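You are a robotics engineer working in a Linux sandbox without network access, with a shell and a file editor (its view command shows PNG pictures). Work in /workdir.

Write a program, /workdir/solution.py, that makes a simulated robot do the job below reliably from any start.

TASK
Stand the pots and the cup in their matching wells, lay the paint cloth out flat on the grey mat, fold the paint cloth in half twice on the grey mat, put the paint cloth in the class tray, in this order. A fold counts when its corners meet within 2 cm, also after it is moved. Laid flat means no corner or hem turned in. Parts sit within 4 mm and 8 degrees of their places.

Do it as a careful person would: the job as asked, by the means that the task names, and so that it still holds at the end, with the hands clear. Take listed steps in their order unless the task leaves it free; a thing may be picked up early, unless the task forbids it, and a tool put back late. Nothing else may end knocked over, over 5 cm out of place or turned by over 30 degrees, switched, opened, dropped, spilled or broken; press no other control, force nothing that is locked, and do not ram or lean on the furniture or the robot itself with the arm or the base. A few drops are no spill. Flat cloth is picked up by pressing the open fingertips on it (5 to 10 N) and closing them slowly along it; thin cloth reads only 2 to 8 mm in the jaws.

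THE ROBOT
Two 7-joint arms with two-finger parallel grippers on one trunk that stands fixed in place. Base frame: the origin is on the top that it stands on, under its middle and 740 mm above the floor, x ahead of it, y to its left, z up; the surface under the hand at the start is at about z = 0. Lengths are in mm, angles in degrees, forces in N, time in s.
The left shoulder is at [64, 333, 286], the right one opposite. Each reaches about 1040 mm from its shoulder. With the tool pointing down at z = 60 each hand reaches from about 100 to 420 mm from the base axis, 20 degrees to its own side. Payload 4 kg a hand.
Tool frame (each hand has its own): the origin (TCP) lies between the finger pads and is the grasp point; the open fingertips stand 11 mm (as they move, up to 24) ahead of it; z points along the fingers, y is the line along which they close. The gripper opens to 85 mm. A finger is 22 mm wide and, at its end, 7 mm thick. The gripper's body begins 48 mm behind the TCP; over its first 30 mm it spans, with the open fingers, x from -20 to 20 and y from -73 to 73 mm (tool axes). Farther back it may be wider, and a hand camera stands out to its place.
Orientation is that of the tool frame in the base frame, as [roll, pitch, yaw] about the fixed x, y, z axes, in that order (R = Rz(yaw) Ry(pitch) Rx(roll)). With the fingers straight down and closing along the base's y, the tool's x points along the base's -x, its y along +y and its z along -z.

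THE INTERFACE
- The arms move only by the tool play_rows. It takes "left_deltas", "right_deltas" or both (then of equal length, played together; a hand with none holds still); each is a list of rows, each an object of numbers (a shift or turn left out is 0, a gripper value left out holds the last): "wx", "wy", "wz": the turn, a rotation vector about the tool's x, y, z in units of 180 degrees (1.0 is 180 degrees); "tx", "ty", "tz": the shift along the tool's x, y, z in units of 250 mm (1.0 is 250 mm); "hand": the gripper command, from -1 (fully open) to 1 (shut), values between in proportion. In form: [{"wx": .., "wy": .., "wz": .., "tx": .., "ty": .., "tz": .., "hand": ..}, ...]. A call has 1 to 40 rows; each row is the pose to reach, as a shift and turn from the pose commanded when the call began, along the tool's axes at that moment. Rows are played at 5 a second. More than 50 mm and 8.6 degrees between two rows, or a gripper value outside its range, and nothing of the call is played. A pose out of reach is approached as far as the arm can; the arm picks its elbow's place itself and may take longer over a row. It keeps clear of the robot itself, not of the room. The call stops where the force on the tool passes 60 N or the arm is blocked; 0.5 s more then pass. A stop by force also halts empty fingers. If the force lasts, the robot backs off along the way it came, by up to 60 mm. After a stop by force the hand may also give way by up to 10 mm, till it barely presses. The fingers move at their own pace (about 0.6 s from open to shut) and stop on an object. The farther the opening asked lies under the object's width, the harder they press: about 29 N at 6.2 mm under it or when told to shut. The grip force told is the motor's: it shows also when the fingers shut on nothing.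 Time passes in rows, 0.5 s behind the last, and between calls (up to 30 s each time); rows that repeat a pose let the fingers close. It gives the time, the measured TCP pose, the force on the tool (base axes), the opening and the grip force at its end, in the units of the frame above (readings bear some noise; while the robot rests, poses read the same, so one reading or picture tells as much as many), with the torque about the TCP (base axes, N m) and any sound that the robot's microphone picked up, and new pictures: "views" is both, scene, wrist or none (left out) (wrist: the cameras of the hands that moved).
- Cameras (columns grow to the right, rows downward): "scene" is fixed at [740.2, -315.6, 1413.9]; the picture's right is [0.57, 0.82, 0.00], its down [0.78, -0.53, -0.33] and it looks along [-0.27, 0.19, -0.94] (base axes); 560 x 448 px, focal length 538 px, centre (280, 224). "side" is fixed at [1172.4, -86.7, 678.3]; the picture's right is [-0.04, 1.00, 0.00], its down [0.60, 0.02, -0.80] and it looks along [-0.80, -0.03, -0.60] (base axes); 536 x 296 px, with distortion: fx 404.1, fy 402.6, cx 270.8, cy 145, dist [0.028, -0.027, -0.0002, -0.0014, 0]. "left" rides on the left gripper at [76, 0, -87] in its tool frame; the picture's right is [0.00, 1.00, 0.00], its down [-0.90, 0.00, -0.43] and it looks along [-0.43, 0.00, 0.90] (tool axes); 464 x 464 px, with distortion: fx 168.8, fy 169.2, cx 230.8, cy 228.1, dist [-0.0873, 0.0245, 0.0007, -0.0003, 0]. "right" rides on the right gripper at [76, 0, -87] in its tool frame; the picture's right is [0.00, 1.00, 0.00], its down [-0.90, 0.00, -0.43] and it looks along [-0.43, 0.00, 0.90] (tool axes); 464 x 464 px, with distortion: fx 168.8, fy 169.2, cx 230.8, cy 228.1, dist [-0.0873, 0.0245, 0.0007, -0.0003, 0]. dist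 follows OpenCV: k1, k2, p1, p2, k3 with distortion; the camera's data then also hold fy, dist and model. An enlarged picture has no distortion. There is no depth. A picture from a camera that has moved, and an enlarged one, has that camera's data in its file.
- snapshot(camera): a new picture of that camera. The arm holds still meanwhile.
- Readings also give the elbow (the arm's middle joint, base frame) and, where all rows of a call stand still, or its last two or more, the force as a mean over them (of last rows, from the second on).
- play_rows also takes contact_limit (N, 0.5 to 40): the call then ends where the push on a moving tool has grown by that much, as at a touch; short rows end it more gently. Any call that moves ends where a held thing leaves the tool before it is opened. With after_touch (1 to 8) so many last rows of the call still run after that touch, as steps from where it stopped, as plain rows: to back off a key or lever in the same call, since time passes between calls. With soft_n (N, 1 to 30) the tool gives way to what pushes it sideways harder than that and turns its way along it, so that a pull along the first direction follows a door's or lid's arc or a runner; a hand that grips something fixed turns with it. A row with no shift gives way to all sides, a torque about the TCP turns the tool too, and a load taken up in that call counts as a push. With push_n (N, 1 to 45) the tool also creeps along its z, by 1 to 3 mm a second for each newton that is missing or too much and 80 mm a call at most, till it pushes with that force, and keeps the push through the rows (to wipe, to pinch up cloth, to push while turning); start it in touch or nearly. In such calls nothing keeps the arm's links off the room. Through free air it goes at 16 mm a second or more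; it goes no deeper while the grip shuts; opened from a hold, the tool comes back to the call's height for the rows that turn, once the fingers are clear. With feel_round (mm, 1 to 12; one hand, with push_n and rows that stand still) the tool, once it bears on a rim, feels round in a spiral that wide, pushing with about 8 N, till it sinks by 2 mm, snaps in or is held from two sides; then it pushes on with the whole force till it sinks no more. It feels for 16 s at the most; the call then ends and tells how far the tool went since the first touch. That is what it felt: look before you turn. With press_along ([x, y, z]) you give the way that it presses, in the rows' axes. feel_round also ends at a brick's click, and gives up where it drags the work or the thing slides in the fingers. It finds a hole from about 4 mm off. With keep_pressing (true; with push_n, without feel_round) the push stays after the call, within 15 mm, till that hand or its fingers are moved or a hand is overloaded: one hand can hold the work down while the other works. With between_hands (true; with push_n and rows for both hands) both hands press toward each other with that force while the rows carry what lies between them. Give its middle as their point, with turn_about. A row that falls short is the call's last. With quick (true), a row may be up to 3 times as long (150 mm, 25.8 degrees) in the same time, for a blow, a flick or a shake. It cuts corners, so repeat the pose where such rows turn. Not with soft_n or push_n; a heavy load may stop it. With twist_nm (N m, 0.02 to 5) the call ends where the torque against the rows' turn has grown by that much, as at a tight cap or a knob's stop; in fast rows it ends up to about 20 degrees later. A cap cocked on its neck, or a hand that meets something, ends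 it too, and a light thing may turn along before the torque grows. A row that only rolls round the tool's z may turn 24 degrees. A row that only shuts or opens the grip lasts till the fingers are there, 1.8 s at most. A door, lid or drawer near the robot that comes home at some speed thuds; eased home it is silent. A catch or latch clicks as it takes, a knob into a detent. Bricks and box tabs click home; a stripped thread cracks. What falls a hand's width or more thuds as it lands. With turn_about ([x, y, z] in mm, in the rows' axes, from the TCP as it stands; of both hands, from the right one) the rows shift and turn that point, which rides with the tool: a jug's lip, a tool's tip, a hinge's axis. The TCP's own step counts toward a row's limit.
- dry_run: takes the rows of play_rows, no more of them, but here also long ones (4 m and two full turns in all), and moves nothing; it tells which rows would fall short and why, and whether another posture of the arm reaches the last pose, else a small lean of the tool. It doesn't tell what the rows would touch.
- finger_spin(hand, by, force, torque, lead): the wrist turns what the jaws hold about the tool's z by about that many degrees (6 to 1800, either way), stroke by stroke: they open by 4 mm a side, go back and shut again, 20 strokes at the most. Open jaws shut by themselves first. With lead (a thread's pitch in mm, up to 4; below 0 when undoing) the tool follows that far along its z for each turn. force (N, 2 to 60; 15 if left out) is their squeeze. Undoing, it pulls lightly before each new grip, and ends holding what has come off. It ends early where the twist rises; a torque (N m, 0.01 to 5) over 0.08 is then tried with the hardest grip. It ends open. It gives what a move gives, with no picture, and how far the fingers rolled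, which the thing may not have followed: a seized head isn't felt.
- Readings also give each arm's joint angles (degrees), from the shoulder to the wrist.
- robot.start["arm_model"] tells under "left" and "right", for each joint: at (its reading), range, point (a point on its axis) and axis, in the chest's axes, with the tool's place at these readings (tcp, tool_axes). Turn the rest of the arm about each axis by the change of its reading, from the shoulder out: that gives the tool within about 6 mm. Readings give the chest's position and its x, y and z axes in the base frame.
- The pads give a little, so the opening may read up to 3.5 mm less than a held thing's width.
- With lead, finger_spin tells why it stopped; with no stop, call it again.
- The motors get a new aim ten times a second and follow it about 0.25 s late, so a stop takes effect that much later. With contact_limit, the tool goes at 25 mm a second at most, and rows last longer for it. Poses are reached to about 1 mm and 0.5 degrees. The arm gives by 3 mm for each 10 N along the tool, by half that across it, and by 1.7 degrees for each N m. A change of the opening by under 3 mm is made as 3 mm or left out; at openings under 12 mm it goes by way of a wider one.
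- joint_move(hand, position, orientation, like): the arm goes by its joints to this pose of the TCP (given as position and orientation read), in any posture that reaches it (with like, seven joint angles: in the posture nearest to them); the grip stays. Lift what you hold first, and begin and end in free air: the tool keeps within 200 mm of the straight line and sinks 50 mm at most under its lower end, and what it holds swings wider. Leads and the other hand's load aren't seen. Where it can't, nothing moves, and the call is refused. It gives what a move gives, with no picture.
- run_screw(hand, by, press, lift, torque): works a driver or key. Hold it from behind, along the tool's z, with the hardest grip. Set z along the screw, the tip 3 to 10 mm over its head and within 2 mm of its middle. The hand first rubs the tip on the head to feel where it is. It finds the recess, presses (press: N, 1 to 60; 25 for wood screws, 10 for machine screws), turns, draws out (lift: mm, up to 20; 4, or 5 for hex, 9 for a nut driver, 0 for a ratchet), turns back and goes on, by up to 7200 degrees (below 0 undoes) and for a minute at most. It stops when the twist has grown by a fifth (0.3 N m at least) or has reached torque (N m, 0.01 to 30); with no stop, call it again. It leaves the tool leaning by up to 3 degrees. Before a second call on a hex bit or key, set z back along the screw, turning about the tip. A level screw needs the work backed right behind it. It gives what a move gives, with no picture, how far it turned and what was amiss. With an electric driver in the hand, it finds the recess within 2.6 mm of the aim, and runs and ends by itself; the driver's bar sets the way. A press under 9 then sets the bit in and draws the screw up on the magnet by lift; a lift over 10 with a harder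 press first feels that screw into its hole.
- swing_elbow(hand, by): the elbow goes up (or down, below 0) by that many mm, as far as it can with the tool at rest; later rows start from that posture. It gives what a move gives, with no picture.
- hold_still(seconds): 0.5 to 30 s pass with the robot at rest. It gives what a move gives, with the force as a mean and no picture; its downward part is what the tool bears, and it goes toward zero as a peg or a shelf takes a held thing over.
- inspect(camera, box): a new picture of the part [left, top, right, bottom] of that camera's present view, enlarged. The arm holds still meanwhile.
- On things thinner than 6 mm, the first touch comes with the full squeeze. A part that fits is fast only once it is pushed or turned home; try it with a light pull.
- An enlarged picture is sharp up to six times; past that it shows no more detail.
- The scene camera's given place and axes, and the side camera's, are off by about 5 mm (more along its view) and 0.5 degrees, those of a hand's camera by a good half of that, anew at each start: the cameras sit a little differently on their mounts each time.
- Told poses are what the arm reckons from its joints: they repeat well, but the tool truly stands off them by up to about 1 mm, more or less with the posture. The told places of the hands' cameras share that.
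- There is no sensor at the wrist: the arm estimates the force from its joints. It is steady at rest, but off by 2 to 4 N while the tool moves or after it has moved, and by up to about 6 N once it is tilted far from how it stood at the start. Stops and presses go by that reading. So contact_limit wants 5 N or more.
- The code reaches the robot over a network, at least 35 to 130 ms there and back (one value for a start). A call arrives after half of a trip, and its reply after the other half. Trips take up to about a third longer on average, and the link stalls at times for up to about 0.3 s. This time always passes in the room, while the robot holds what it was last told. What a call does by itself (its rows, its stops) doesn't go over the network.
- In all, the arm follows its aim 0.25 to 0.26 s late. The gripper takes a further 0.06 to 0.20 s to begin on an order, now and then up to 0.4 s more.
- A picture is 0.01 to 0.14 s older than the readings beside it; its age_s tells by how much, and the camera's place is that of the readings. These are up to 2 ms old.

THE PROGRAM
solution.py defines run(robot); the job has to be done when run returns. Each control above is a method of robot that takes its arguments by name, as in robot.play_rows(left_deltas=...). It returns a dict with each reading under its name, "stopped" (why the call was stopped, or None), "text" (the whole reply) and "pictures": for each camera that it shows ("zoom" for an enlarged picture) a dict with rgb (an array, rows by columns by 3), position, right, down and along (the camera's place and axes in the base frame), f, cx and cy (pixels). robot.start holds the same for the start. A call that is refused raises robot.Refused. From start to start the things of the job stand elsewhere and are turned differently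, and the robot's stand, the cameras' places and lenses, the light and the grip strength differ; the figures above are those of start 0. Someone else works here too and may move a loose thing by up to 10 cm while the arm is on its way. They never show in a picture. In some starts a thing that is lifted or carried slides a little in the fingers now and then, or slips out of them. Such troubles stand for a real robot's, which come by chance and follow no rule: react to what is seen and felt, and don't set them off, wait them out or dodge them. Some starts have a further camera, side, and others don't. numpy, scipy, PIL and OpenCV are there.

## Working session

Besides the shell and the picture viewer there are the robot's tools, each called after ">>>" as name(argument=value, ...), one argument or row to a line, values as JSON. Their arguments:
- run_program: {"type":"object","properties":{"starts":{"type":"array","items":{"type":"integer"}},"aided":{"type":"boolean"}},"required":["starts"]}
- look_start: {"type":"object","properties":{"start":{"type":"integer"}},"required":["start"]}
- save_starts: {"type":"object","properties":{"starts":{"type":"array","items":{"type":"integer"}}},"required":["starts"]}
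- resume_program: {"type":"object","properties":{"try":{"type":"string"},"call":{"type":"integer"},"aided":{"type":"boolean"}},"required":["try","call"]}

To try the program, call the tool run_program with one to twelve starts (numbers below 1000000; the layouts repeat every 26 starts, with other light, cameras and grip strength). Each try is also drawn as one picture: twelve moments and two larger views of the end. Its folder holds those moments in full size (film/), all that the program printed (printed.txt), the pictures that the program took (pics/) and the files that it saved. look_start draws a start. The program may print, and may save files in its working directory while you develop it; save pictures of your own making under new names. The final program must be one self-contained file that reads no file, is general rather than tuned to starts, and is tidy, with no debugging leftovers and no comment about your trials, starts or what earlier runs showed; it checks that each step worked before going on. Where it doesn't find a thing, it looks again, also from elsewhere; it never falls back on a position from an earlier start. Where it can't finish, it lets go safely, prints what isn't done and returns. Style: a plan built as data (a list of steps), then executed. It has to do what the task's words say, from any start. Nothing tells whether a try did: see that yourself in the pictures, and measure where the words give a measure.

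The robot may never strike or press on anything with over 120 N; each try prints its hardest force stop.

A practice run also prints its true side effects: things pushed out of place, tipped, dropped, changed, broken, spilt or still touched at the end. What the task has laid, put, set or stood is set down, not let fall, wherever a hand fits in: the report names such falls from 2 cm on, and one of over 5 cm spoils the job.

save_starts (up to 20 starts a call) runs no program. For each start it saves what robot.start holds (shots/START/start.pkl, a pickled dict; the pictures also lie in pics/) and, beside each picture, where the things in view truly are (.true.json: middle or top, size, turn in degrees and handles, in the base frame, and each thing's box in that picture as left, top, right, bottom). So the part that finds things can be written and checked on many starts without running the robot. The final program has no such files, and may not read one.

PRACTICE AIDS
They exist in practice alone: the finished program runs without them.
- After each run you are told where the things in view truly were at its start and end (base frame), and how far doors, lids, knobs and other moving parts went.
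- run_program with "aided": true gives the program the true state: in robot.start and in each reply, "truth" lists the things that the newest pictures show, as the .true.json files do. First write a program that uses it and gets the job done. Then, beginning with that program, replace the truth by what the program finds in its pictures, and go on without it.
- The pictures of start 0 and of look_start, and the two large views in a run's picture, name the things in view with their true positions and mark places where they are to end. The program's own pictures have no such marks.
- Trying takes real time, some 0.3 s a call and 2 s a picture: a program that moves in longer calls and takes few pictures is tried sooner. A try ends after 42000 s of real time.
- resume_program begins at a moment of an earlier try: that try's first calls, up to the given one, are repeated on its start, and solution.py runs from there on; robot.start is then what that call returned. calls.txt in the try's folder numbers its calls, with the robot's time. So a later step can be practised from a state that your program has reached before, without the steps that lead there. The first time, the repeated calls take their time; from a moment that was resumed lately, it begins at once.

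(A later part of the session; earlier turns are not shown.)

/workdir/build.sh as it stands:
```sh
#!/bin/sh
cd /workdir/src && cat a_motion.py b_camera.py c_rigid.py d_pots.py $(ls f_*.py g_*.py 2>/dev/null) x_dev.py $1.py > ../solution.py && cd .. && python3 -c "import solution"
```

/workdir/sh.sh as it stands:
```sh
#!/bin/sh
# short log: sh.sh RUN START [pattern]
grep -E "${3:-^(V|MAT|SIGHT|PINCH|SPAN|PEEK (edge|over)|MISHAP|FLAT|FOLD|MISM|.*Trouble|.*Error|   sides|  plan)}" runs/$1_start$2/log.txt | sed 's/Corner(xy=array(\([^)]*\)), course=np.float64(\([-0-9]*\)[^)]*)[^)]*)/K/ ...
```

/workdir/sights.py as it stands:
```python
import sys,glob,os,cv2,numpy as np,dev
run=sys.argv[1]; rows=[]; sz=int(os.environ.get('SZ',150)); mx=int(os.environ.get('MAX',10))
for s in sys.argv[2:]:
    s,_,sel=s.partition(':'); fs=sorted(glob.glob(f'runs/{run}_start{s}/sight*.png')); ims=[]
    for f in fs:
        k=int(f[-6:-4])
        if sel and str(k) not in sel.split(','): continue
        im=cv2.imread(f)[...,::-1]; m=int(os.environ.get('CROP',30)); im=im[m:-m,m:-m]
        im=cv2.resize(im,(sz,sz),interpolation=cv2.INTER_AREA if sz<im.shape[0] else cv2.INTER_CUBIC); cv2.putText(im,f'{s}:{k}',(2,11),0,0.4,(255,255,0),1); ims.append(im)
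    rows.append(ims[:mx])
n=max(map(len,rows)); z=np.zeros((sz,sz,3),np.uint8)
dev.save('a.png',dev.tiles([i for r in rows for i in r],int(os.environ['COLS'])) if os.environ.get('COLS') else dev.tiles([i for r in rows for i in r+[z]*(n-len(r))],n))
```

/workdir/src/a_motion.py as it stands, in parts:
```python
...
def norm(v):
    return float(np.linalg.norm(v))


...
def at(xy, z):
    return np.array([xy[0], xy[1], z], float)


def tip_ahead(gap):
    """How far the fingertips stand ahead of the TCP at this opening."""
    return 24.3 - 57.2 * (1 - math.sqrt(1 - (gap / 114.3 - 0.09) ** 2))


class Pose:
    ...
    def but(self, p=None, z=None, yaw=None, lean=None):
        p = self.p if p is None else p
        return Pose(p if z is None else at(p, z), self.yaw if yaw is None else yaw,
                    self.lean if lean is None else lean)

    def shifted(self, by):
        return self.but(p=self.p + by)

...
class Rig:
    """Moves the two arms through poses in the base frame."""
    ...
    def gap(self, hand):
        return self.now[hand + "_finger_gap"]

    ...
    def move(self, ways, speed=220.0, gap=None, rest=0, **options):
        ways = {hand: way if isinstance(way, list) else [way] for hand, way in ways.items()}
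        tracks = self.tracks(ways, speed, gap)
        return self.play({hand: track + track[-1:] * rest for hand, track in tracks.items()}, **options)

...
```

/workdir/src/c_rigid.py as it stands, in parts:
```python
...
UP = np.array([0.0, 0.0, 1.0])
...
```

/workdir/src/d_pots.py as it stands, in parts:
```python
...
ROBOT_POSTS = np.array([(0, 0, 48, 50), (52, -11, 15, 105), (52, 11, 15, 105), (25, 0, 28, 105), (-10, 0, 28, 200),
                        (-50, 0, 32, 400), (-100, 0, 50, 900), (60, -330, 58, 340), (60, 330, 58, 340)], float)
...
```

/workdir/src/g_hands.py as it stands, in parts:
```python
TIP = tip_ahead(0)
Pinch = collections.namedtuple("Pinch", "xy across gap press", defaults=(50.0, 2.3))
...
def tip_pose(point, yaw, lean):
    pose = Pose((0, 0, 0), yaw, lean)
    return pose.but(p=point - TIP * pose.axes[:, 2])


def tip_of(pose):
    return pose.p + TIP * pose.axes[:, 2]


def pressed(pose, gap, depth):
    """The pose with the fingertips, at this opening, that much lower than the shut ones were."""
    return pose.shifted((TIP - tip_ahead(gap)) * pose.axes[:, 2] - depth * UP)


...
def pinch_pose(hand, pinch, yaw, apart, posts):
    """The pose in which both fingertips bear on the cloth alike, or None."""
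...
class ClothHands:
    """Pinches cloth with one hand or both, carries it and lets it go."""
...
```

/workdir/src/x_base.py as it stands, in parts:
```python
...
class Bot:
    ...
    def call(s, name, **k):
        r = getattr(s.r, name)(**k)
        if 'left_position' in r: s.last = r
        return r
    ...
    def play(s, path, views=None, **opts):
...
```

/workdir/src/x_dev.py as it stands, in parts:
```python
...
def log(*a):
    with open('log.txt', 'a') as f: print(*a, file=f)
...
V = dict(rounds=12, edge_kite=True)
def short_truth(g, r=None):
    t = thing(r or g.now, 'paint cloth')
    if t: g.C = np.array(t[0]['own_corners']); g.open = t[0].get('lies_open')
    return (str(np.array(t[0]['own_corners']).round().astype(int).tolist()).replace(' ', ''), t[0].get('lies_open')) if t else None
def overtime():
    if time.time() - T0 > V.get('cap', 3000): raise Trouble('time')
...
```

```bash
cd /workdir; for s in 5 2 25 22 8 13; do echo "== $s"; W=170 ./sh.sh 028 $s '^(SIGHT|PINCH|SPAN|MISHAP|FLAT|FOLD|MISM|TRAY|.*Error|.*Trouble)' | awk '!seen[$0]++' | head -48; done
```

```text
== 5
SIGHT 1 right 29.2 ('[[257,-385,1],[166,-437,1],[328,-409,1],[273,-213,2]]',0.29) [(1,31,-1,0.75,1.0),(3,5,-1,0.74,1.0)]
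PINCH 40.0 {'left': (2.4,6)}
SIGHT 2 right 65.6 ('[[385,65,1],[650,215,18],[561,107,1],[262,167,133]]',0.38) [(2,66,-1,0.99,1.0),(1,8,1,0.61,1.0)]
PINCH 40.0 {'right': (1.6,6)}
SPAN long or diagonal 402 {'left': 0.59,'right': 0.99}
SIGHT 3 left 103.1 ('[[453,199,1],[605,-65,1],[552,-34,1],[617,296,1]]',0.44) [(3,40,-1,0.99,1.0),(0,3,1,0.98,1.0),(2,5,-1,0.82,1.0),(1,25,1,0.72,0.7)]
PINCH 40.0 {'left': (1.6,7)}
SPAN long or diagonal 437 {'left': 0.98,'right': 0.84}
SIGHT 4 right 138.1 ('[[608,351,4],[662,1,1],[580,-75,5],[431,252,1]]',0.54) [(3,1,1,0.99,1.0),(2,7,-1,0.56,1.0)]
PINCH 40.0 {'right': (2.4,3)}
MISHAP the cloth left the left hand
SIGHT 5 left 174.8 ('[[409,109,1],[651,37,1],[575,-6,4],[288,-11,133]]',0.38) [(1,2,-1,0.95,1.0),(1,124,1,0.59,0.9)]
PINCH 40.0 {'left': (2.0,5)}
SPAN long or diagonal 437 {'left': 0.95,'right': 0.84}
SIGHT 6 right 204.0 ('[[461,84,1],[629,350,6],[542,262,5],[600,-34,1]]',0.42) [(0,4,-1,1.0,1.0),(3,4,1,0.62,1.0),(2,4,1,0.56,1.0)]
SPAN long or diagonal 352 {'left': 0.8,'right': 1.0}
SIGHT 7 left 235.1 ('[[599,-60,26],[621,307,3],[508,342,8],[466,-50,1]]',0.68) [(2,6,1,1.0,1.0),(3,1,-1,1.0,1.0),(1,83,-1,0.7,1.0)]
PINCH 40.0 {'left': (3.2,5)}
SPAN long or diagonal 439 {'left': 0.7,'right': 0.85}
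SIGHT 8 left 266.5 ('[[602,-104,24],[501,175,5],[587,341,1],[457,26,1]]',0.41) [(3,3,-1,0.98,1.0),(1,4,1,0.91,1.0)]
PINCH 40.0 {'left': (1.6,5)}
SPAN long or diagonal 377 {'left': 0.91,'right': 0.7}
SIGHT 9 right 298.4 ('[[703,312,-380],[701,309,-8],[672,304,-198],[749,303,-438]]',0.14) []
MISHAP the hands found no way to take the cloth
SIGHT 10 right 322.7 ('[[598,109,1],[250,151,125],[288,62,4],[656,199,2]]',0.41) [(0,39,-1,0.99,1.0),(3,24,1,0.69,1.0)]
PINCH 40.0 {'right': (2.4,7)}
SPAN long or diagonal 396 {'left': 0.76,'right': 0.99}
SIGHT 11 left 350.6 ('[[570,-63,4],[599,320,18],[439,269,5],[556,-107,1]]',0.58) [(2,4,1,0.99,1.0),(3,1,-1,0.74,1.0),(1,47,-1,0.61,1.0)]
PINCH 40.0 {'left': (1.2,7)}
SPAN long or diagonal 420 {'left': 0.99,'right': 0.84}
SIGHT 12 right 379.7 ('[[601,-38,1],[606,259,1],[580,346,1],[541,-9,1]]',0.28) [(0,36,-1,0.67,0.9),(3,6,-1,0.57,1.0)]
PINCH 40.0 {'right': (4.4,9)}
SPAN long or diagonal 387 {'left': 0.84,'right': 0.27}
SIGHT 13 right 411.4 ('[[740,292,-420],[688,336,-193],[673,306,17],[658,262,-347]]',0.08) []
    raise Trouble("the cloth wouldn't lie flat")
<run_path>.Trouble: the cloth wouldn't lie flat
== 2
SIGHT 1 right 44.9 ('[[240,-328,1],[128,-376,2],[305,-412,1],[307,-189,1]]',0.29) []
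PINCH 40.0 {'left': (5.2,7)}
SIGHT 2 right 82.7 ('[[501,249,1],[539,249,1],[373,318,1],[268,334,30]]',0.38) [(1,4,-1,1.0,1.0)]
PINCH 40.0 {'right': (4.4,4)}
SPAN long or diagonal 317 {'left': np.float32(-0.13),'right': 0.7}
SIGHT 3 left 115.6 ('[[356,253,5],[611,16,14],[610,161,1],[557,435,1]]',0.78) [(0,2,1,1.0,1.0),(3,8,-1,0.98,1.0)]
SIGHT 4 right 123.6 ('[[356,253,5],[611,7,1],[610,160,1],[557,435,1]]',0.79) [(3,6,-1,0.99,1.0),(0,0,1,0.98,1.0),(1,17,-1,0.71,1.0)]
PINCH 50.0 {'left': (4.0,4),'right': (3.2,3)}
SPAN short 253 {'left': 0.69,'right': 0.68}
SIGHT 5 right 158.7 ('[[707,37,3],[411,40,1],[412,307,6],[710,305,2]]',0.82) [(2,2,-1,0.99,1.0),(1,3,1,0.89,1.0)]
SIGHT 6 right 179.4 ('[[684,116,1],[302,33,1],[240,298,5],[622,382,6]]',1.0) [(0,4,-1,0.99,1.0),(3,5,1,0.99,1.0),(2,2,-1,0.98,1.0),(1,3,1,0.98,1.0)]
PINCH 50.0 {'left': (5.2,3),'right': (2.4,5)}
SPAN long 376 {'left': 0.69,'right': 0.98}
SIGHT 7 left 215.8 ('[[698,366,-68],[723,-13,-19],[524,-38,5],[494,354,6]]',0.78) [(3,5,1,0.99,1.0),(2,5,-1,0.99,1.0),(0,7,-1,0.98,1.0)]
SIGHT 8 right 234.5 ('[[641,358,1],[639,-34,1],[365,-36,4],[365,355,6]]',1.0) [(3,3,1,1.0,1.0),(2,2,-1,0.99,1.0),(0,3,-1,0.98,1.0),(1,2,1,0.89,1.0)]
FLAT 234.5 1.0 [392. 274. 391. 276.]
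PINCH 50.0 {'right': (2.4,4),'left': (3.2,5)}
SIGHT 9 right 272.1 ('[[642,315,1],[641,314,3],[638,41,6],[638,39,1]]',0.52) [(3,4,-1,1.0,1.0),(0,2,1,1.0,1.0)]
FOLDED excess [9.3 2.3 5.3 3.8] 0.521
MISMATCH1 1 2
PINCH 50.0 {'right': (5.2,5),'left': (6.4,5)}
SIGHT 10 right 308.7 ('[[641,279,1],[628,280,1],[640,280,9],[641,279,3]]',0.26) [(2,4,-1,1.0,1.0),(1,124,1,0.99,1.0)]
FOLDED excess [3.6 4.8 3.2 5. ] 0.263
MISMATCH2 13
PINCH 48.0 {'right': (6.0,5),'left': (12.0,8)}
SIGHT 11 right 347.1 ('[[608,-175,8],[606,-178,7],[586,-159,15],[608,-174,10]]',0.28) [(3,17,-1,0.93,0.0)]
TRAY outline [[-24.0,-105.0],[111.0,-95.0],[114.0,105.0],[-55.0,101.0]]
MISMATCH3 28 347.1
== 25
SIGHT 1 right 29.4 ('[[195,-380,1],[97,-451,3],[266,-420,1],[229,-237,1]]',0.26) [(1,22,-1,0.59,1.0)]
PINCH 40.0 {'left': (2.7,3)}
SIGHT 2 right 66.3 ('[[345,147,1],[587,95,1],[509,167,1],[236,201,131]]',0.57) [(1,2,-1,1.0,1.0),(2,106,1,0.96,1.0)]
PINCH 40.0 {'right': (2.7,5)}
SPAN long or diagonal 437 {'left': np.float32(0.25),'right': 1.0}
SIGHT 3 left 97.8 ('[[371,167,1],[564,-151,16],[466,-21,1],[588,271,1]]',0.63) [(0,0,1,1.0,1.0),(3,7,-1,0.97,1.0)]
PINCH 40.0 {'left': (3.1,7)}
SPAN long or diagonal 377 {'left': 0.7,'right': 0.85}
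SIGHT 4 left 128.6 ('[[674,259,-65],[647,-121,2],[443,-119,1],[450,270,1]]',0.83) [(2,2,-1,1.0,1.0),(3,8,1,0.99,1.0),(0,20,-1,0.94,1.0)]
SIGHT 5 right 156.3 ('[[587,271,1],[590,-120,1],[314,-119,1],[315,269,1]]',1.0) [(3,5,1,1.0,1.0),(1,1,1,0.99,1.0),(2,1,-1,0.99,1.0),(0,3,-1,0.99,1.0)]
FLAT 156.3 1.0 [391. 276. 388. 272.]
PINCH 50.0 {'right': (3.1,6),'left': (2.7,3)}
SIGHT 6 right 192.4 ('[[590,211,1],[590,214,3],[590,-61,1],[588,-64,1]]',0.52) [(2,5,-1,1.0,1.0),(1,4,1,1.0,1.0)]
FOLDED excess [8.6 2.8 7.6 2. ] 0.522
MISMATCH1 3 4
PINCH 50.0 {'left': (3.5,9),'right': (3.9,8)}
SIGHT 7 right 227.8 ('[[612,-9,4],[607,-13,6],[600,-11,2],[617,2,1]]',0.27) [(2,130,-1,0.98,1.0),(0,7,1,0.96,1.0)]
FOLDED excess [ 5.6 13.8  6.7  2.8] 0.273
MISMATCH2 21
PINCH 48.0 {'left': (3.5,4),'right': (2.3,9)}
SIGHT 8 right 261.5 ('[[600,-332,6],[555,-449,9],[551,-447,7],[592,-307,19]]',0.28) [(1,4,1,1.0,1.0),(2,131,-1,0.99,1.0)]
TRAY outline [[-117.0,-106.0],[125.0,-86.0],[157.0,99.0],[-83.0,113.0]]
MISMATCH3 147 261.5
== 22
SIGHT 1 right 40.6 ('[[230,-519,1],[141,-590,1],[275,-579,1],[237,-365,1]]',0.28) []
MISHAP the hands found no way to take the cloth
SIGHT 2 right 43.9 ('[[230,-519,1],[141,-590,1],[275,-579,1],[237,-365,1]]',0.28) []
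SIGHT 3 right 47.0 ('[[230,-519,1],[141,-590,1],[275,-579,1],[237,-365,1]]',0.28) []
SIGHT 4 right 50.0 ('[[230,-519,1],[141,-590,1],[275,-579,1],[237,-365,1]]',0.28) []
SIGHT 5 right 53.1 ('[[230,-519,1],[141,-590,1],[275,-579,1],[237,-365,1]]',0.28) []
SIGHT 6 right 56.2 ('[[230,-519,1],[141,-590,1],[275,-579,1],[237,-365,1]]',0.28) []
SIGHT 7 right 59.5 ('[[230,-519,1],[141,-590,1],[275,-579,1],[237,-365,1]]',0.28) []
SIGHT 8 right 62.8 ('[[230,-519,1],[141,-590,1],[275,-579,1],[237,-365,1]]',0.28) []
SIGHT 9 right 65.8 ('[[230,-519,1],[141,-590,1],[275,-579,1],[237,-365,1]]',0.28) []
SIGHT 10 right 69.0 ('[[230,-519,1],[141,-590,1],[275,-579,1],[237,-365,1]]',0.28) []
SIGHT 11 right 72.1 ('[[230,-519,1],[141,-590,1],[275,-579,1],[237,-365,1]]',0.28) []
SIGHT 12 right 75.2 ('[[230,-519,1],[141,-590,1],[275,-579,1],[237,-365,1]]',0.28) []
SIGHT 13 right 78.3 ('[[230,-519,1],[141,-590,1],[275,-579,1],[237,-365,1]]',0.28) []
SIGHT 14 right 81.5 ('[[230,-519,1],[141,-590,1],[275,-579,1],[237,-365,1]]',0.28) []
SIGHT 15 right 84.5 ('[[230,-519,1],[141,-590,1],[275,-579,1],[237,-365,1]]',0.28) []
SIGHT 16 right 87.5 ('[[230,-519,1],[141,-590,1],[275,-579,1],[237,-365,1]]',0.28) []
    raise Trouble("the cloth wouldn't lie flat")
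<run_path>.Trouble: the cloth wouldn't lie flat
== 8
SIGHT 1 right 29.5 ('[[258,-368,1],[164,-434,4],[336,-397,1],[287,-205,1]]',0.27) [(1,15,-1,0.74,1.0),(3,7,-1,0.75,1.0)]
PINCH 40.0 {'left': (3.5,5)}
SIGHT 2 right 66.8 ('[[393,177,1],[646,113,1],[563,104,1],[261,162,132]]',0.45) [(1,2,-1,1.0,1.0),(1,140,1,0.97,1.0)]
PINCH 40.0 {'right': (3.2,2)}
SPAN long or diagonal 439 {'left': 0.3,'right': 0.7}
SIGHT 3 left 108.4 ('[[446,221,1],[613,-100,16],[483,17,1],[635,299,1]]',0.54) [(0,4,1,0.98,1.0),(2,2,-1,0.98,1.0),(3,35,-1,0.71,1.0)]
PINCH 40.0 {'left': (0.0,6)}
MISHAP the cloth left the left hand
SIGHT 4 left 127.8 ('[[451,229,1],[613,-100,16],[483,17,1],[633,298,1]]',0.54) [(0,2,1,0.99,1.0),(2,2,-1,0.96,1.0),(3,39,-1,0.76,0.8)]
PINCH 50.0 {'left': (4.0,4)}
MISHAP the cloth left the right hand
SIGHT 5 right 172.0 ('[[263,171,118],[572,83,1],[644,185,1],[346,116,19]]',0.51) [(2,3,1,1.0,1.0),(1,76,-1,0.95,1.0)]
PINCH 40.0 {'right': (2.4,2)}
SPAN long or diagonal 438 {'left': 0.54,'right': 1.0}
SIGHT 6 left 206.7 ('[[583,339,1],[430,16,3],[620,-107,15],[509,222,19]]',0.58) [(1,2,-1,0.98,1.0),(3,9,1,0.87,0.8),(0,7,1,0.81,1.0),(0,91,-1,0.73,1.0)]
PINCH 40.0 {'left': (1.9,7)}
SPAN long or diagonal 374 {'left': 0.87,'right': 0.85}
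SIGHT 7 right 234.7 ('[[646,317,20],[738,298,-300],[729,291,-319],[691,315,29]]',0.09) []
MISHAP the hands found no way to take the cloth
SIGHT 8 right 258.4 ('[[339,254,1],[621,30,3],[597,160,6],[253,140,130]]',0.48) [(1,1,-1,0.99,1.0),(2,73,1,0.78,1.0)]
PINCH 40.0 {'right': (3.2,6)}
SPAN long or diagonal 438 {'left': 0.72,'right': 0.69}
SIGHT 9 right 293.5 ('[[481,248,2],[567,-17,1],[572,82,3],[585,356,8]]',0.47) [(1,23,-1,0.62,1.0),(0,5,1,0.57,1.0)]
PINCH 40.0 {'right': (4.5,5)}
SPAN long or diagonal 393 {'left': 0.57,'right': np.float32(0.01)}
SIGHT 10 right 327.4 ('[[478,212,4],[608,-66,1],[492,56,4],[585,331,11]]',0.39) [(2,3,-1,0.69,1.0),(3,24,-1,0.63,1.0)]
PINCH 40.0 {'right': (3.5,5)}
SPAN long or diagonal 372 {'left': 0.42,'right': 0.39}
SIGHT 11 right 360.5 ('[[663,324,-148],[746,211,-398],[686,338,-337],[686,304,21]]',0.14) []
SIGHT 12 right 385.8 ('[[307,287,1],[643,79,1],[577,137,1],[268,145,162]]',0.43) [(2,60,1,0.99,1.0)]
PINCH 40.0 {'right': (8.0,6)}
SPAN long or diagonal 399 {'left': 0.27,'right': 0.14}
SIGHT 13 right 417.6 ('[[471,211,2],[626,-89,1],[574,-2,1],[590,327,44]]',0.41) [(0,4,1,1.0,1.0),(1,46,-1,0.66,1.0),(1,63,1,0.67,0.9)]
    if time.time() - T0 > V.get('cap',3000): raise Trouble('time')
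<run_path>.Trouble: time
== 13
SIGHT 1 right 29.3 ('[[287,-344,1],[193,-434,4],[363,-382,1],[282,-192,1]]',0.28) []
PINCH 40.0 {'left': (3.5,7)}
SIGHT 2 right 64.6 ('[[354,136,1],[612,62,1],[551,202,24],[278,156,135]]',0.51) [(1,5,-1,1.0,1.0)]
PINCH 40.0 {'right': (2.7,5)}
SPAN long or diagonal 421 {'left': np.float32(-0.03),'right': 1.0}
SIGHT 3 left 101.1 ('[[435,226,1],[616,-97,17],[506,30,3],[633,329,1]]',0.56) [(0,2,1,1.0,1.0),(3,7,-1,0.95,1.0)]
PINCH 40.0 {'left': (0.3,8)}
MISHAP the cloth left the left hand
SIGHT 4 left 118.7 ('[[435,227,1],[614,-97,17],[506,30,2],[635,330,1]]',0.57) [(3,7,-1,0.96,1.0),(0,6,1,0.85,1.0)]
PINCH 50.0 {'left': (2.7,6)}
SPAN long or diagonal 376 {'left': 0.85,'right': 0.85}
SIGHT 5 right 150.8 ('[[683,314,8],[756,-58,-42],[512,-68,4],[525,325,9]]',0.78) [(3,3,1,1.0,1.0),(2,5,-1,0.99,1.0),(1,57,1,0.72,1.0),(0,44,-1,0.7,0.7)]
SIGHT 6 right 171.2 ('[[633,329,1],[640,-65,1],[362,-68,4],[362,323,9]]',1.0) [(0,4,-1,1.0,1.0),(2,5,-1,1.0,1.0),(1,5,1,1.0,1.0),(3,1,1,0.99,1.0)]
FLAT 171.2 1.0 [394. 278. 391. 271.]
PINCH 50.0 {'right': (2.4,5),'left': (2.7,6)}
SIGHT 7 right 209.1 ('[[649,253,1],[654,250,2],[641,-24,7],[638,-19,2]]',0.52) [(1,1,1,1.0,1.0),(2,6,-1,0.99,1.0)]
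FOLDED excess [7.1 5.5 5.7 2.4] 0.523
MISMATCH1 6 6
PINCH 50.0 {'left': (3.5,9),'right': (2.7,4)}
SIGHT 8 right 245.3 ('[[720,186,-11],[656,36,3],[650,31,1],[705,131,20]]',0.33) [(2,130,-1,1.0,1.0),(1,9,1,0.95,1.0)]
SIGHT 9 right 247.3 ('[[720,186,-11],[656,36,3],[650,31,1],[705,131,20]]',0.33) [(2,132,-1,1.0,1.0),(1,9,1,0.9,1.0),(0,6,1,0.64,1.0)]
FOLDED excess [-2.2 64.3 44.  70.7] 0.339
MISMATCH2 170
PINCH 48.0 {'left': (4.1,9),'right': (4.3,5)}
SIGHT 10 right 287.1 ('[[654,-239,1],[604,-403,8],[600,-402,7],[577,-248,7]]',0.29) [(1,4,1,1.0,1.0),(2,132,-1,0.99,1.0)]
TRAY outline [[-59.0,105.0],[-22.0,-100.0],[105.0,-93.0],[158.0,119.0]]
MISMATCH3 172 287.1
```

```bash
cd /workdir; SZ=140 MAX=13 COLS=13 python3 sights.py 028 5 8 2 25 13 22:1; grep -h "PEEK \(fold\|tray\)" runs/028_start{2,25,13}/log.txt | cut -c1-130; grep -v '^     \.' runs/028_start22/log.txt | sed -n 4,22p | cut -c1-260
```

```text
PEEK foldhang None ('[[721,312,25],[722,309,27],[762,45,32],[727,37,33]]', 0.07)
PEEK foldlaid None ('[[642,315,1],[641,314,3],[638,41,6],[638,39,1]]', 0.49)
PEEK foldhang None ('[[746,275,23],[744,270,29],[762,271,31],[748,272,25]]', 0.07)
PEEK foldlaid None ('[[643,272,1],[631,275,1],[643,273,9],[644,272,3]]', 0.25)
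PEEK trayhang None ('[[639,-169,47],[638,-174,46],[652,-157,72],[641,-170,49]]', 0.08)
PEEK traylaid None ('[[600,-171,8],[598,-175,7],[576,-156,15],[599,-170,10]]', 0.26)
PEEK foldhang None ('[[674,210,27],[688,211,26],[688,-58,27],[680,-59,29]]', 0.1)
PEEK foldlaid None ('[[590,211,1],[590,214,3],[590,-62,1],[588,-64,1]]', 0.5)
PEEK foldhang None ('[[695,-19,24],[698,-27,39],[678,-12,28],[689,-7,13]]', 0.09)
PEEK foldlaid None ('[[595,-20,4],[589,-23,6],[583,-20,2],[601,-10,1]]', 0.26)
PEEK trayhang None ('[[626,-308,1],[596,-447,49],[576,-446,45],[612,-294,1]]', 0.14)
PEEK traylaid None ('[[599,-332,7],[551,-453,9],[551,-447,7],[591,-308,19]]', 0.27)
PEEK foldhang None ('[[729,249,26],[733,253,26],[757,-18,29],[709,-10,34]]', 0.09)
PEEK foldlaid None ('[[640,259,1],[644,256,2],[642,-21,8],[639,-16,1]]', 0.49)
PEEK foldhang None ('[[690,141,1],[748,26,38],[742,33,30],[694,115,1]]', 0.13)
PEEK foldlaid None ('[[713,188,-6],[642,31,3],[642,30,1],[696,131,20]]', 0.31)
PEEK trayhang None ('[[680,-261,1],[642,-402,50],[620,-401,46],[583,-251,7]]', 0.12)
PEEK traylaid None ('[[653,-238,1],[599,-405,8],[598,-401,8],[577,-248,7]]', 0.28)
survey blue pot [  -1. -163.] 0.88 [-9.0, -161.0, 22.0]
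survey cup [ 476. -292.] 0.99 [479.0, -290.0, 30.0]
survey white pot [ 275. -277.] 0.96 [277.0, -277.0, 22.0]
survey red pot [ 362. -268.] 0.88 [361.0, -266.0, 22.0]
survey black pot [ 581. -277.] 0.93 [589.0, -275.0, 22.0]
tray [ 446.61 -462.94] 0.01 ['black', 'blue', 'red', 'yellow', 'white'] [-1.5  -0.37 -1.04 -0.01 -0.11 -0.05] 0.2963587191324848
MAT Mat(centre=array([360.,  22.]), far=np.float64(610.0), edge=np.float64(651.0))
SIGHT 1 right 40.6 ('[[230,-519,1],[141,-590,1],[275,-579,1],[237,-365,1]]', 0.28) []
  plan 51 176 131 (Corner(xy=array([ 226.66666667, -357.62698413]), course=-79.93564055222586, side=0, score=np.float32(0.38657054), tip=1.0), array([-0.93969262, -0.34202014])) {'right': (190, [24.0, 4.0])}
   dry: right hand would fall short: row 11, 12, 13, 14, 15 (row 11: joint 6, 7 at its end (1 is at the shoulder); short by 145.0 mm and 95.0 degrees; another
  plan 51 180 134 (Corner(xy=array([ 226.66666667, -357.62698413]), course=-79.93564055222586, side=0, score=np.float32(0.38657054), tip=1.0), array([-0.98480775, -0.17364818])) {'right': (190, [24.0, 4.0])}
   dry: right hand would fall short: row 11, 12, 13, 14, 15 (row 11: joint 6, 7 at its end (1 is at the shoulder); short by 163.0 mm and 107.0 degrees; anothe
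  plan 51 180 134 (Corner(xy=array([ 226.66666667, -357.62698413]), course=-79.93564055222586, side=0, score=np.float32(0.38657054), tip=1.0), array([-0.93969262, -0.34202014])) {'right': (190, [24.0, 4.0])}
   dry: right hand would fall short: row 11, 12, 13, 14, 15 (row 11: joint 6, 7 at its end (1 is at the shoulder); short by 114.0 mm and 94.0 degrees; another
  plan 51 182 137 (Corner(xy=array([ 226.66666667, -357.62698413]), course=-79.93564055222586, side=0, score=np.float32(0.38657054), tip=1.0), array([-0.93969262, -0.34202014])) {'right': (190, [24.0, 4.0])}
   dry: right hand would fall short: row 11, 12, 13, 14, 15 (row 11: joint 6, 7 at its end (1 is at the shoulder); short by 79.0 mm and 94.0 degrees; another 
  plan 51 183 137 (Corner(xy=array([ 226.66666667, -357.62698413]), course=-79.93564055222586, side=0, score=np.float32(0.38657054), tip=1.0), array([-1.0000000e+00,  1.2246468e-16])) {'right': (190, [24.0, 4.0])}
   dry: right hand would fall short: row 11, 12, 13, 14, 15 (row 11: joint 6, 7 at its end (1 is at the shoulder); short by 176.0 mm and 119.0 degrees; anothe
  plan 51 183 137 (Corner(xy=array([ 226.66666667, -357.62698413]), course=-79.93564055222586, side=0, score=np.float32(0.38657054), tip=1.0), array([-0.98480775, -0.17364818])) {'right': (190, [24.0, 4.0])}
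```

View /workdir/v/a.png

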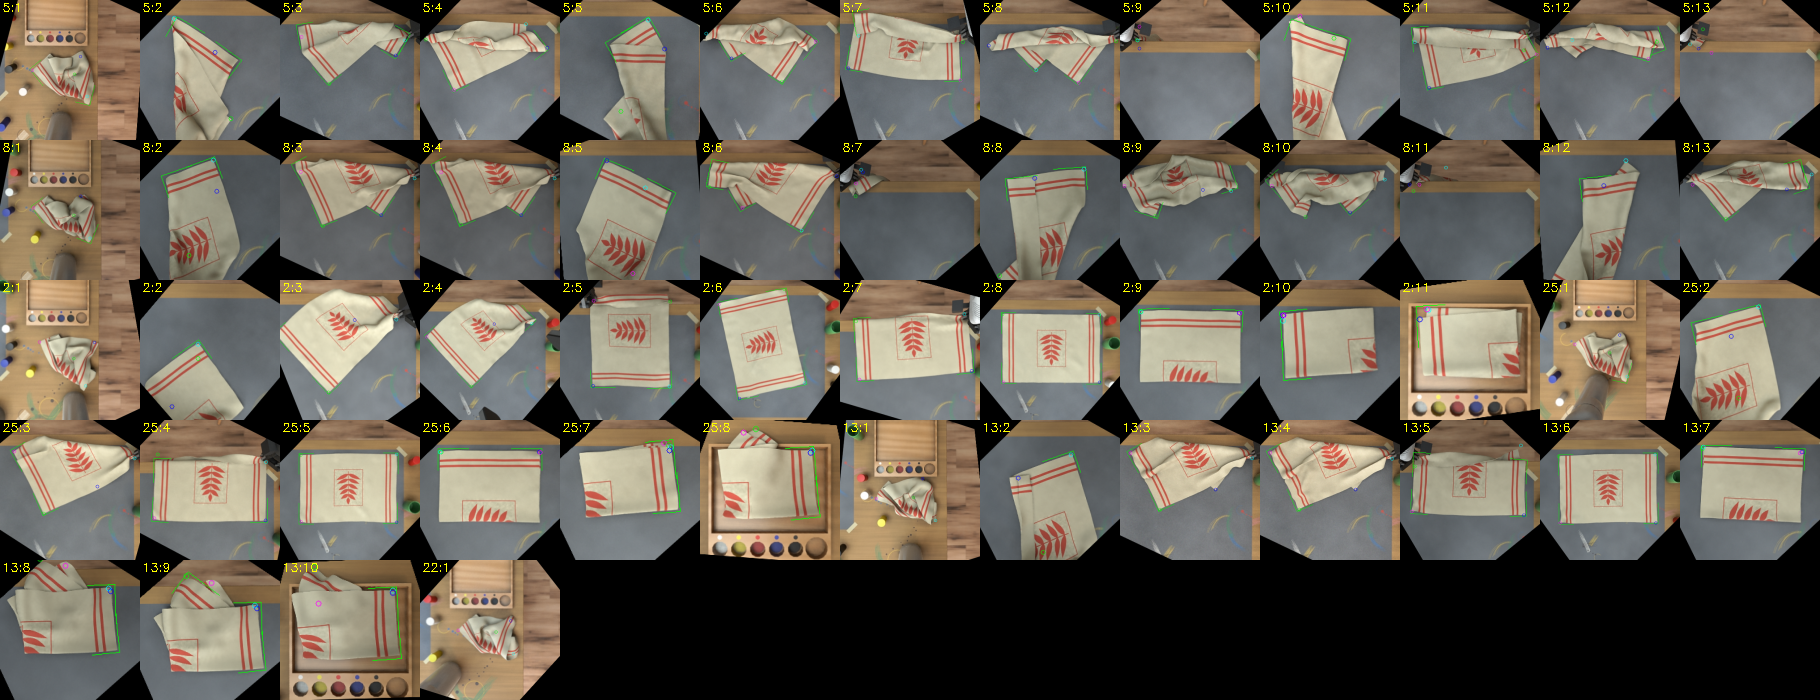

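```bash
cd /workdir && grep -n "" runs/028_start13/calls.txt | awk -F: '$1>66 && $1<90' | cut -c1-110; grep -n "SIGHT 7" -A14 runs/028_start13/log.txt | cut -c1-250; grep -n "SIGHT 2" -A4 runs/028_start5/log.txt | cut -c1-300; grep -n "SIGHT 1 " -B3 runs/028_start22/log.txt | cut -c1-200 | head -5; grep '^     \.' runs/028_start22/log.txt | sed -n 1,16p | cut -c1-170
```

```text
67:67 178.2 s play_rows
68:68 187.1 s play_rows
69:69 188.0 s play_rows
70:70 196.1 s play_rows
71:71 196.1 s snapshot
72:72 202.2 s play_rows
73:73 202.3 s snapshot
74:74 204.6 s play_rows
75:75 209.1 s play_rows
76:76 209.2 s inspect
77:77 209.8 s dry_run
78:78 214.9 s play_rows
79:79 215.8 s play_rows
80:80 224.7 s play_rows
81:81 226.4 s play_rows
82:82 232.2 s play_rows
83:83 232.2 s snapshot
84:84 236.3 s play_rows
85:85 236.4 s snapshot
86:86 240.0 s play_rows
87:87 245.3 s play_rows
88:88 245.4 s inspect
89:89 247.3 s play_rows
101:SIGHT 7 right 209.1 ('[[649,253,1],[654,250,2],[641,-24,7],[638,-19,2]]', 0.52) [(1, 1, 1, 1.0, 1.0), (2, 6, -1, 0.99, 1.0)]
102-FOLDED excess [7.1 5.5 5.7 2.4] 0.523
103-MISMATCH1 6 6
104-  plan 4 110 17 None {'left': (177, [-12.0, 1.0]), 'right': (177, [-6.0, 0.0])}
105-   dry: every row is in reach
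106-     . t=214.9 R1756 r:[633.6,109.7,69.7] F[-1,-1,0] g50.5 q[40,68,2,33,3,74,-42] l:[460.7,119.5,71.2] F[1,0,1] g50.8 q[32,33,0,115,14,23,-41] 
107-     . t=215.8 R1761 l:[462.6,121.2,32.5] F[2,-1,2] g50.8 q[33,38,3,116,15,16,-42] r:[634.9,111.1,31.8] F[-2,0,2] g50.5 q[39,71,2,35,2,70,-42] 
108-     . t=224.7 R1882 l:[463.6,119.2,27.2] F[0,1,9] g3.5 q[34,39,3,116,14,15,-42] r:[634.5,113.1,27.8] F[0,1,4] g2.7 q[40,71,2,35,2,69,-42] 
109-PINCH 50.0 {'left': (3.5, 9), 'right': (2.7, 4)}
110-     . t=226.4 R1907 l:[463.4,119.6,53.1] F[1,0,4] g3.5 q[30,36,0,113,13,23,-40] r:[634.3,107.3,53.5] F[0,1,0] g2.7 q[32,63,-5,49,-3,58,-35] 
111-     . t=232.2 R1988 l:[738.9,207.9,174.3] F[-1,0,2] g3.5 q[-4,57,-30,46,16,73,75] r:[737.5,29.1,172.1] F[0,0,0] g2.7 q[27,61,11,34,-21,71,-108] 
112-PEEK foldhang None ('[[690,141,1],[748,26,38],[742,33,30],[694,115,1]]', 0.13)
113-     . t=236.3 R2036 l:[521.9,208.3,32.6] F[3,0,10] g4.3 q[-10,47,-29,102,20,33,64] r:[519.4,31.4,28.2] F[2,1,2] g2.7 q[39,51,8,84,-23,42,-107] 
114-PEEK foldlaid None ('[[713,188,-6],[642,31,3],[642,30,1],[696,131,20]]', 0.31)
115-     . t=240.0 R2070 l:[519.7,208.5,88.2] F[0,1,-1] g43.5 q[-13,42,-33,100,16,42,65] r:[520.1,31.2,87.5] F[-2,0,1] g44.3 q[40,46,10,82,-21,50,-109] 
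30:SIGHT 2 right 65.6 ('[[385,65,1],[650,215,18],[561,107,1],[262,167,133]]', 0.38) [(2, 66, -1, 0.99, 1.0), (1, 8, 1, 0.61, 1.0)]
31-  plan 6 316 302 ({'right': Corner(xy=array([538.49520903,  44.69686977]), course=np.float64(144.0655718111496), side=-1, score=0.9926513433456421, tip=1.0)}, 'long or diagonal') {'right': (144, [-0.0, 0.0])}
32-   dry: every row is in reach
33-     . t=70.3 R389 r:[548.8,83.8,68.8] F[-1,0,0] g39.6 q[43,58,6,57,-6,66,-73] 
34-     . t=71.5 R401 r:[549.2,85.0,32.1] F[1,-1,-1] g39.6 q[43,60,6,58,-6,61,-72] 
19-     . t=34.4 R92 r:[449.6,-64.3,312.7] F[0,0,-1] g85.3 q[25,24,-15,76,6,81,-5] right
20-MAT Mat(centre=array([360.,  22.]), far=np.float64(610.0), edge=np.float64(651.0))
21-     . t=40.6 R108 r:[395.5,-533.2,422.8] F[0,2,1] g85.3 q[-9,11,29,74,-6,96,-95] right
22:SIGHT 1 right 40.6 ('[[230,-519,1],[141,-590,1],[275,-579,1],[237,-365,1]]', 0.28) []
     . t=4.8 R15 l:[399.6,540.3,330.3] F[0,-2,0] g85.3 q[13,18,61,89,-16,82,80] r:[399.5,-253.8,313.4] F[0,0,0] g85.3 q[38,6,28,100,-3,75,-99] right left
     . t=7.2 R22 l:[399.5,539.9,330.4] F[0,0,1] g85.3 q[13,17,61,90,-16,82,79] r:[240.4,-72.7,312.9] F[0,0,0] g85.3 q[59,1,4,104,0,74,-105] right left
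     . t=11.9 R35 r:[377.3,-362.7,171.1] F[-1,0,-1] g85.3 q[22,14,34,122,-11,48,-72] right
     . t=13.1 R38 r:[376.6,-361.9,103.2] F[-1,0,0] g85.3 q[17,22,29,128,-19,34,-64] right
     . t=16.7 R48 r:[300.8,-430.8,102.3] F[-1,0,0] g85.3 q[-15,16,10,137,-6,28,25] right
     . t=20.4 R59 r:[365.5,-515.5,113.9] F[-1,1,0] g85.3 q[-39,24,-9,119,6,38,105] right
     . t=25.7 R73 l:[400.6,539.8,329.8] F[-2,1,0] g85.3 q[13,18,61,90,-15,82,79] r:[459.8,-469.8,329.4] F[-1,-1,0] g85.3 q[-8,16,16,84,-4,80,-46] 
     . t=26.5 R75 l:[400.7,539.8,329.7] F[-2,1,0] g85.3 q[13,18,61,90,-15,82,79] 
     .elbow t=30.0 R83 l:[399.8,540.2,330.3] F[-1,0,0] g85.3 q[-31,12,1,88,0,80,62] 
     . t=34.4 R92 r:[449.6,-64.3,312.7] F[0,0,-1] g85.3 q[25,24,-15,76,6,81,-5] right
     . t=40.6 R108 r:[395.5,-533.2,422.8] F[0,2,1] g85.3 q[-9,11,29,74,-6,96,-95] right
     . t=43.9 R143 r:[366.3,-551.6,422.2] F[1,0,0] g85.3 q[-11,9,31,76,-5,96,-96] right
     . t=47.0 R170 r:[366.5,-549.9,422.2] F[0,0,0] g85.3 q[-11,9,31,76,-5,96,-96] right
     . t=50.0 R197 r:[366.5,-549.8,423.4] F[0,-1,-1] g85.3 q[-10,9,31,77,-4,96,-97] right
     . t=53.1 R231 r:[366.7,-551.1,422.0] F[0,0,0] g85.3 q[-11,9,31,76,-5,96,-96] right
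     . t=56.2 R264 r:[366.8,-551.0,422.0] F[-1,0,0] g85.3 q[-11,9,31,76,-5,96,-96] right
```

```bash
cd /workdir && cat > src/e16.py <<'EOF'
import os, re
def corners_now(g):
    short_truth(g, g.call('snapshot', camera='scene')); return g.C.copy()
def run(robot):
    g = Rig(robot); H = ClothHands(g); hand = 'right'; V.update(cap=2400)
    C = corners_now(g); log(C.round())
    d = lambda C: np.array([norm(C[1, :2] - C[2, :2]), norm(C[0, :2] - C[3, :2])])
    trials = [(50, 3.5, 0, 14), (66, 7, -45, 14), (50, 7, 45, 14), (66, 3.5, -20, 14), (50, 11, 25, 14), (66, 11, -60, 14), (80, 7, 10, 14),
              (60, 'p12', 55, 14), (60, 'p22', -35, 14), (50, 7, -5, 45), (66, 7, 40, 45), (66, 3.5, -50, 45), (50, 11, 15, 45), (66, 11, -25, 45), (80, 7, 0, 75), (66, 7, 30, 75)]
    try:
        for wide, press, dy, inset in trials:
            C = corners_now(g); d0 = d(C)
            mid = C[:, :2].mean(axis=0); xy = np.array([min(C[[1, 2], 0].mean(), C[[0, 3], 0].mean()) - inset, mid[1] + dy])
            pose = tip_pose(at(xy, 0), 180, (0, 0))
            g.move({hand: [g.pose(hand).but(z=max(g.pose(hand).p[2], 50)), pose.shifted(25 * UP)]}, gap=wide)
            gaps = list(np.linspace(wide, 13, round(wide / 7))) + [0, 0]
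            if isinstance(press, str):
                g.play({hand: [(pressed(pose, wide, k), wide) for k in (-10, -5, -2, -1)]})
                here = g.pose(hand)
                g.play({hand: [(here, wide)] * 8}, push_n=float(press[1:])); f0 = g.now[hand + '_ft_force'][2]; z0 = g.pose(hand).p[2] - tip_ahead(wide)
                here = g.pose(hand)
                g.play({hand: [(here, x) for x in gaps]}, push_n=float(press[1:])); depth = 5
            else:
                g.play({hand: [(pressed(pose, wide, k), wide) for k in (-10, -5, -1, press / 2, press, press)]}, pressing=True); f0 = g.now[hand + '_ft_force'][2]; z0 = g.pose(hand).p[2] - tip_ahead(wide)
                g.play({hand: [(pressed(pose, x, press), x) for x in gaps]}, pressing=True); depth = press
            reading, f1, z1 = g.gap(hand), g.now[hand + '_ft_force'][2], g.pose(hand).p[2] - TIP
            d1 = d(corners_now(g))
            g.play({hand: [(pressed(pose, x, depth), x) for x in np.linspace(14, wide + 4, 6)] + [(pressed(pose, wide, depth), wide + 4), (pose.shifted(10 * UP), wide + 4), (pose.shifted(25 * UP), wide + 4)]})
            log('TRIAL', wide, press, dy, inset, 'F', f0, f1, 'tipz', round(z0, 1), round(z1, 1), 'gap', reading, 'before', d0.round(), 'drawn top,low', (d0 - d1).round())
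            overtime()
    except Exception as e:
        import traceback; log(traceback.format_exc())
EOF
./build.sh e16
```

```text
(no output)
```

>>> resume_program(
  try="028_start13",
  call=76,
  aided=true,
)

```text
start 13: the program ran to its end; ended at 295 s after 46 calls; force stops 0; side effects: none; picture: runs/029_start13/film.png
truly, at the start (base frame, mm): white class paint pot middle [305.0, -159.0, 22.0], turned -113.0 degrees; yellow class paint pot middle [204.0, -222.0, 22.0], turned -140.0 degrees; red class paint pot middle [371.0, -145.0, 22.0], turned -104.0 degrees; blue class paint pot middle [84.0, 64.0, 22.0], turned -81.0 degrees; black class paint pot middle [90.0, -58.0, 22.0], turned -130.0 degrees; green rinsing cup middle [543.0, -123.0, 30.0], turned 70.0 degrees; paint cloth middle [273.0, -345.0, 19.0], its own corners [[287.0, -344.0, 1.0], [193.0, -434.0, 4.0], [363.0, -382.0, 1.0], [282.0, -192.0, 1.0]], 28% lying open; grey mat top [410.0, 170.0, 0.0], turned -90.0 degrees; class tray top [522.0, -312.0, 6.0], turned -90.0 degrees; class tray middle [495.0, -312.0, 10.0], turned -90.0 degrees
truly, at the end (base frame, mm): white class paint pot middle [305.0, -159.0, 22.0], turned -113.0 degrees; yellow class paint pot middle [204.0, -221.0, 22.0], turned -138.0 degrees; red class paint pot middle [371.0, -145.0, 22.0], turned -104.0 degrees; blue class paint pot middle [84.0, 64.0, 22.0], turned -81.0 degrees; black class paint pot middle [90.0, -58.0, 22.0], turned -130.0 degrees; green rinsing cup middle [543.0, -123.0, 30.0], turned 70.0 degrees; paint cloth middle [576.0, 112.0, 3.0], its own corners [[673.0, 244.0, 1.0], [680.0, 228.0, 2.0], [666.0, -16.0, 5.0], [667.0, -17.0, 3.0]], 49%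 lying open; grey mat top [410.0, 170.0, 0.0], turned -90.0 degrees; class tray top [522.0, -312.0, 6.0], turned -90.0 degrees; teal t-shirt middle [274.0, 563.0, 31.0], its own corners (two of the hem, then the upper outer ends) [[197.0, 556.0, 1.0], [269.0, 566.0, 1.0], [325.0, 462.0, 1.0], [220.0, 638.0, 1.0]], the middle of its top edge [359.0, 539.0, 5.0], 20% lying open; folded teal t-shirt middle [531.0, 555.0, 31.0], turned -89.0 degrees; folded teal t-shirt middle [530.0, 547.0, 10.0], turned -91.0 degrees
```

```bash
cd /workdir; grep -v '^     \.' runs/029_start13/log.txt | cut -c1-170
```

```text
[[649. 253.   1.]
 [654. 250.   2.]
 [641. -24.   7.]
 [638. -19.   2.]]
TRIAL 50 3.5 0 14 F 7.9 7.7 tipz 2.9 2.8 gap 3.5 before [274. 272.] drawn top,low [45. 38.]
TRIAL 66 7 -45 14 F 9.5 11.2 tipz 3.4 2.5 gap 4.9 before [266. 269.] drawn top,low [64. 66.]
       ! right hand out of reach, approached as far as the arm can: row 3 (row 3: joint 4 at its end (1 is at the shoulder); short by 12.0 mm and 0.0 degrees)
       ! right hand out of reach, approached as far as the arm can: row 1 (row 1: joint 4 at its end (1 is at the shoulder); short by 43.0 mm and 1.0 degrees)
TRIAL 50 7 45 14 F 1.5 -0.9 tipz 27.6 27.4 gap 0.0 before [270. 268.] drawn top,low [0. 0.]
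TRIAL 66 3.5 -20 14 F 10.2 8.1 tipz 3.2 3.0 gap 6.5 before [270. 268.] drawn top,low [75. 59.]
       ! right hand out of reach, approached as far as the arm can: row 2 (row 2: joint 4 at its end (1 is at the shoulder); short by 27.0 mm and 0.0 degrees)
       ! right hand out of reach, approached as far as the arm can: row 1 (row 1: joint 4 at its end (1 is at the shoulder); short by 30.0 mm and 0.0 degrees)
TRIAL 50 11 25 14 F 1.7 -0.8 tipz 26.0 26.6 gap 0.0 before [237. 252.] drawn top,low [0. 0.]
TRIAL 66 11 -60 14 F 16.7 14.3 tipz 2.6 2.6 gap 4.1 before [237. 252.] drawn top,low [32. 21.]
       ! right hand out of reach, approached as far as the arm can: row 3 (row 3: joint 4 at its end (1 is at the shoulder); short by 22.0 mm and 0.0 degrees)
       ! right hand out of reach, approached as far as the arm can: row 1 (row 1: joint 4 at its end (1 is at the shoulder); short by 24.0 mm and 1.0 degrees)
TRIAL 80 7 10 14 F 0.8 0.3 tipz 28.3 28.1 gap 0.0 before [244. 261.] drawn top,low [0. 0.]
       ! right hand out of reach, approached as far as the arm can: row 2 (row 2: joint 4 at its end (1 is at the shoulder); short by 37.0 mm and 1.0 degrees)
Traceback (most recent call last):
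  File "solution.py", line 2017, in run
    g.play({hand: [(pressed(pose, wide, k), wide) for k in (-10, -5, -2, -1)]})
    ~~~~~~^^^^^^^^^^^^^^^^^^^^^^^^^^^^^^^^^^^^^^^^^^^^^^^^^^^^^^^^^^^^^^^^^^^^^
  File "solution.py", line 188, in play
    reply = self.call("play_rows", **{h + "_deltas": self.rows(h, t) for h, t in parts.items()}, **options)
  File "solution.py", line 150, in call
    reply = getattr(self.robot, name)(**arguments)
Refused: row 1 steps farther than a row can; nothing moved
```

```bash
cd /workdir && cat > src/e16.py <<'EOF'
import os, re
def corners_now(g):
    short_truth(g, g.call('snapshot', camera='scene')); return g.C.copy()
def run(robot):
    g = Rig(robot); H = ClothHands(g); hand = 'right'; V.update(cap=1800)
    d = lambda C: np.array([norm(C[1, :2] - C[2, :2]), norm(C[0, :2] - C[3, :2])])
    trials = [(62, 12, 0, 14), (50, 12, -50, 14), (74, 12, 45, 14), (62, 18, -25, 14), (50, 18, 25, 14), (62, 7, -60, 14), (74, 7, 10, 14), (62, 12, 55, 14),
              (50, 12, -5, 55), (62, 12, 45, 55), (74, 12, -50, 55), (62, 18, 20, 55), (62, 7, -25, 55), (50, 18, 60, 55)]
    try:
        for wide, force, dy, inset in trials:
            C = corners_now(g); d0 = d(C)
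            mid = C[:, :2].mean(axis=0); xy = np.array([min(C[[1, 2], 0].mean(), C[[0, 3], 0].mean()) - inset, mid[1] + dy])
            pose = pinch_pose(hand, Pinch(xy, 90, wide), 180, np.array([-12.0, 0]), ROBOT_POSTS)
            g.move({hand: [g.pose(hand).but(z=max(g.pose(hand).p[2], 50)), pose.shifted(25 * UP)]}, gap=wide)
            g.play({hand: [(pressed(pose, wide, k), wide) for k in (-10, -5, -1, 2, 3, 3, 3)]}, pressing=True); fa = g.now[hand + '_ft_force'][2]
            press = 3 + float(np.clip((force - fa) * 0.8, -3, 12))
            g.play({hand: [(pressed(pose, wide, press), wide)] * 3}, pressing=True); f0 = g.now[hand + '_ft_force'][2]
            gaps = list(np.linspace(wide, 13, round(wide / 7))) + [0, 0]
            g.play({hand: [(pressed(pose, x, press), x) for x in gaps]}, pressing=True)
            reading, f1, p1 = g.gap(hand), g.now[hand + '_ft_force'][2], tip_of(g.pose(hand))
            d1 = d(corners_now(g))
            g.play({hand: [(pressed(pose, x, press), x) for x in np.linspace(14, wide + 8, 7)] + [(pressed(pose, wide, 0), wide + 8), (pose.shifted(10 * UP), wide + 8), (pose.shifted(25 * UP), wide + 8)]})
            log('TRIAL', wide, force, dy, inset, 'lean', pose.lean.round(), 'press', round(press, 1), 'F', fa, f0, f1, 'tip off', (p1 - at(xy, 0)).round(1), 'gap', reading, 'before', d0.round(), 'drawn', (d0 - d1).round())
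            overtime()
    except Exception as e:
        import traceback; log(traceback.format_exc())
EOF
./build.sh e16
```

```text
(no output)
```

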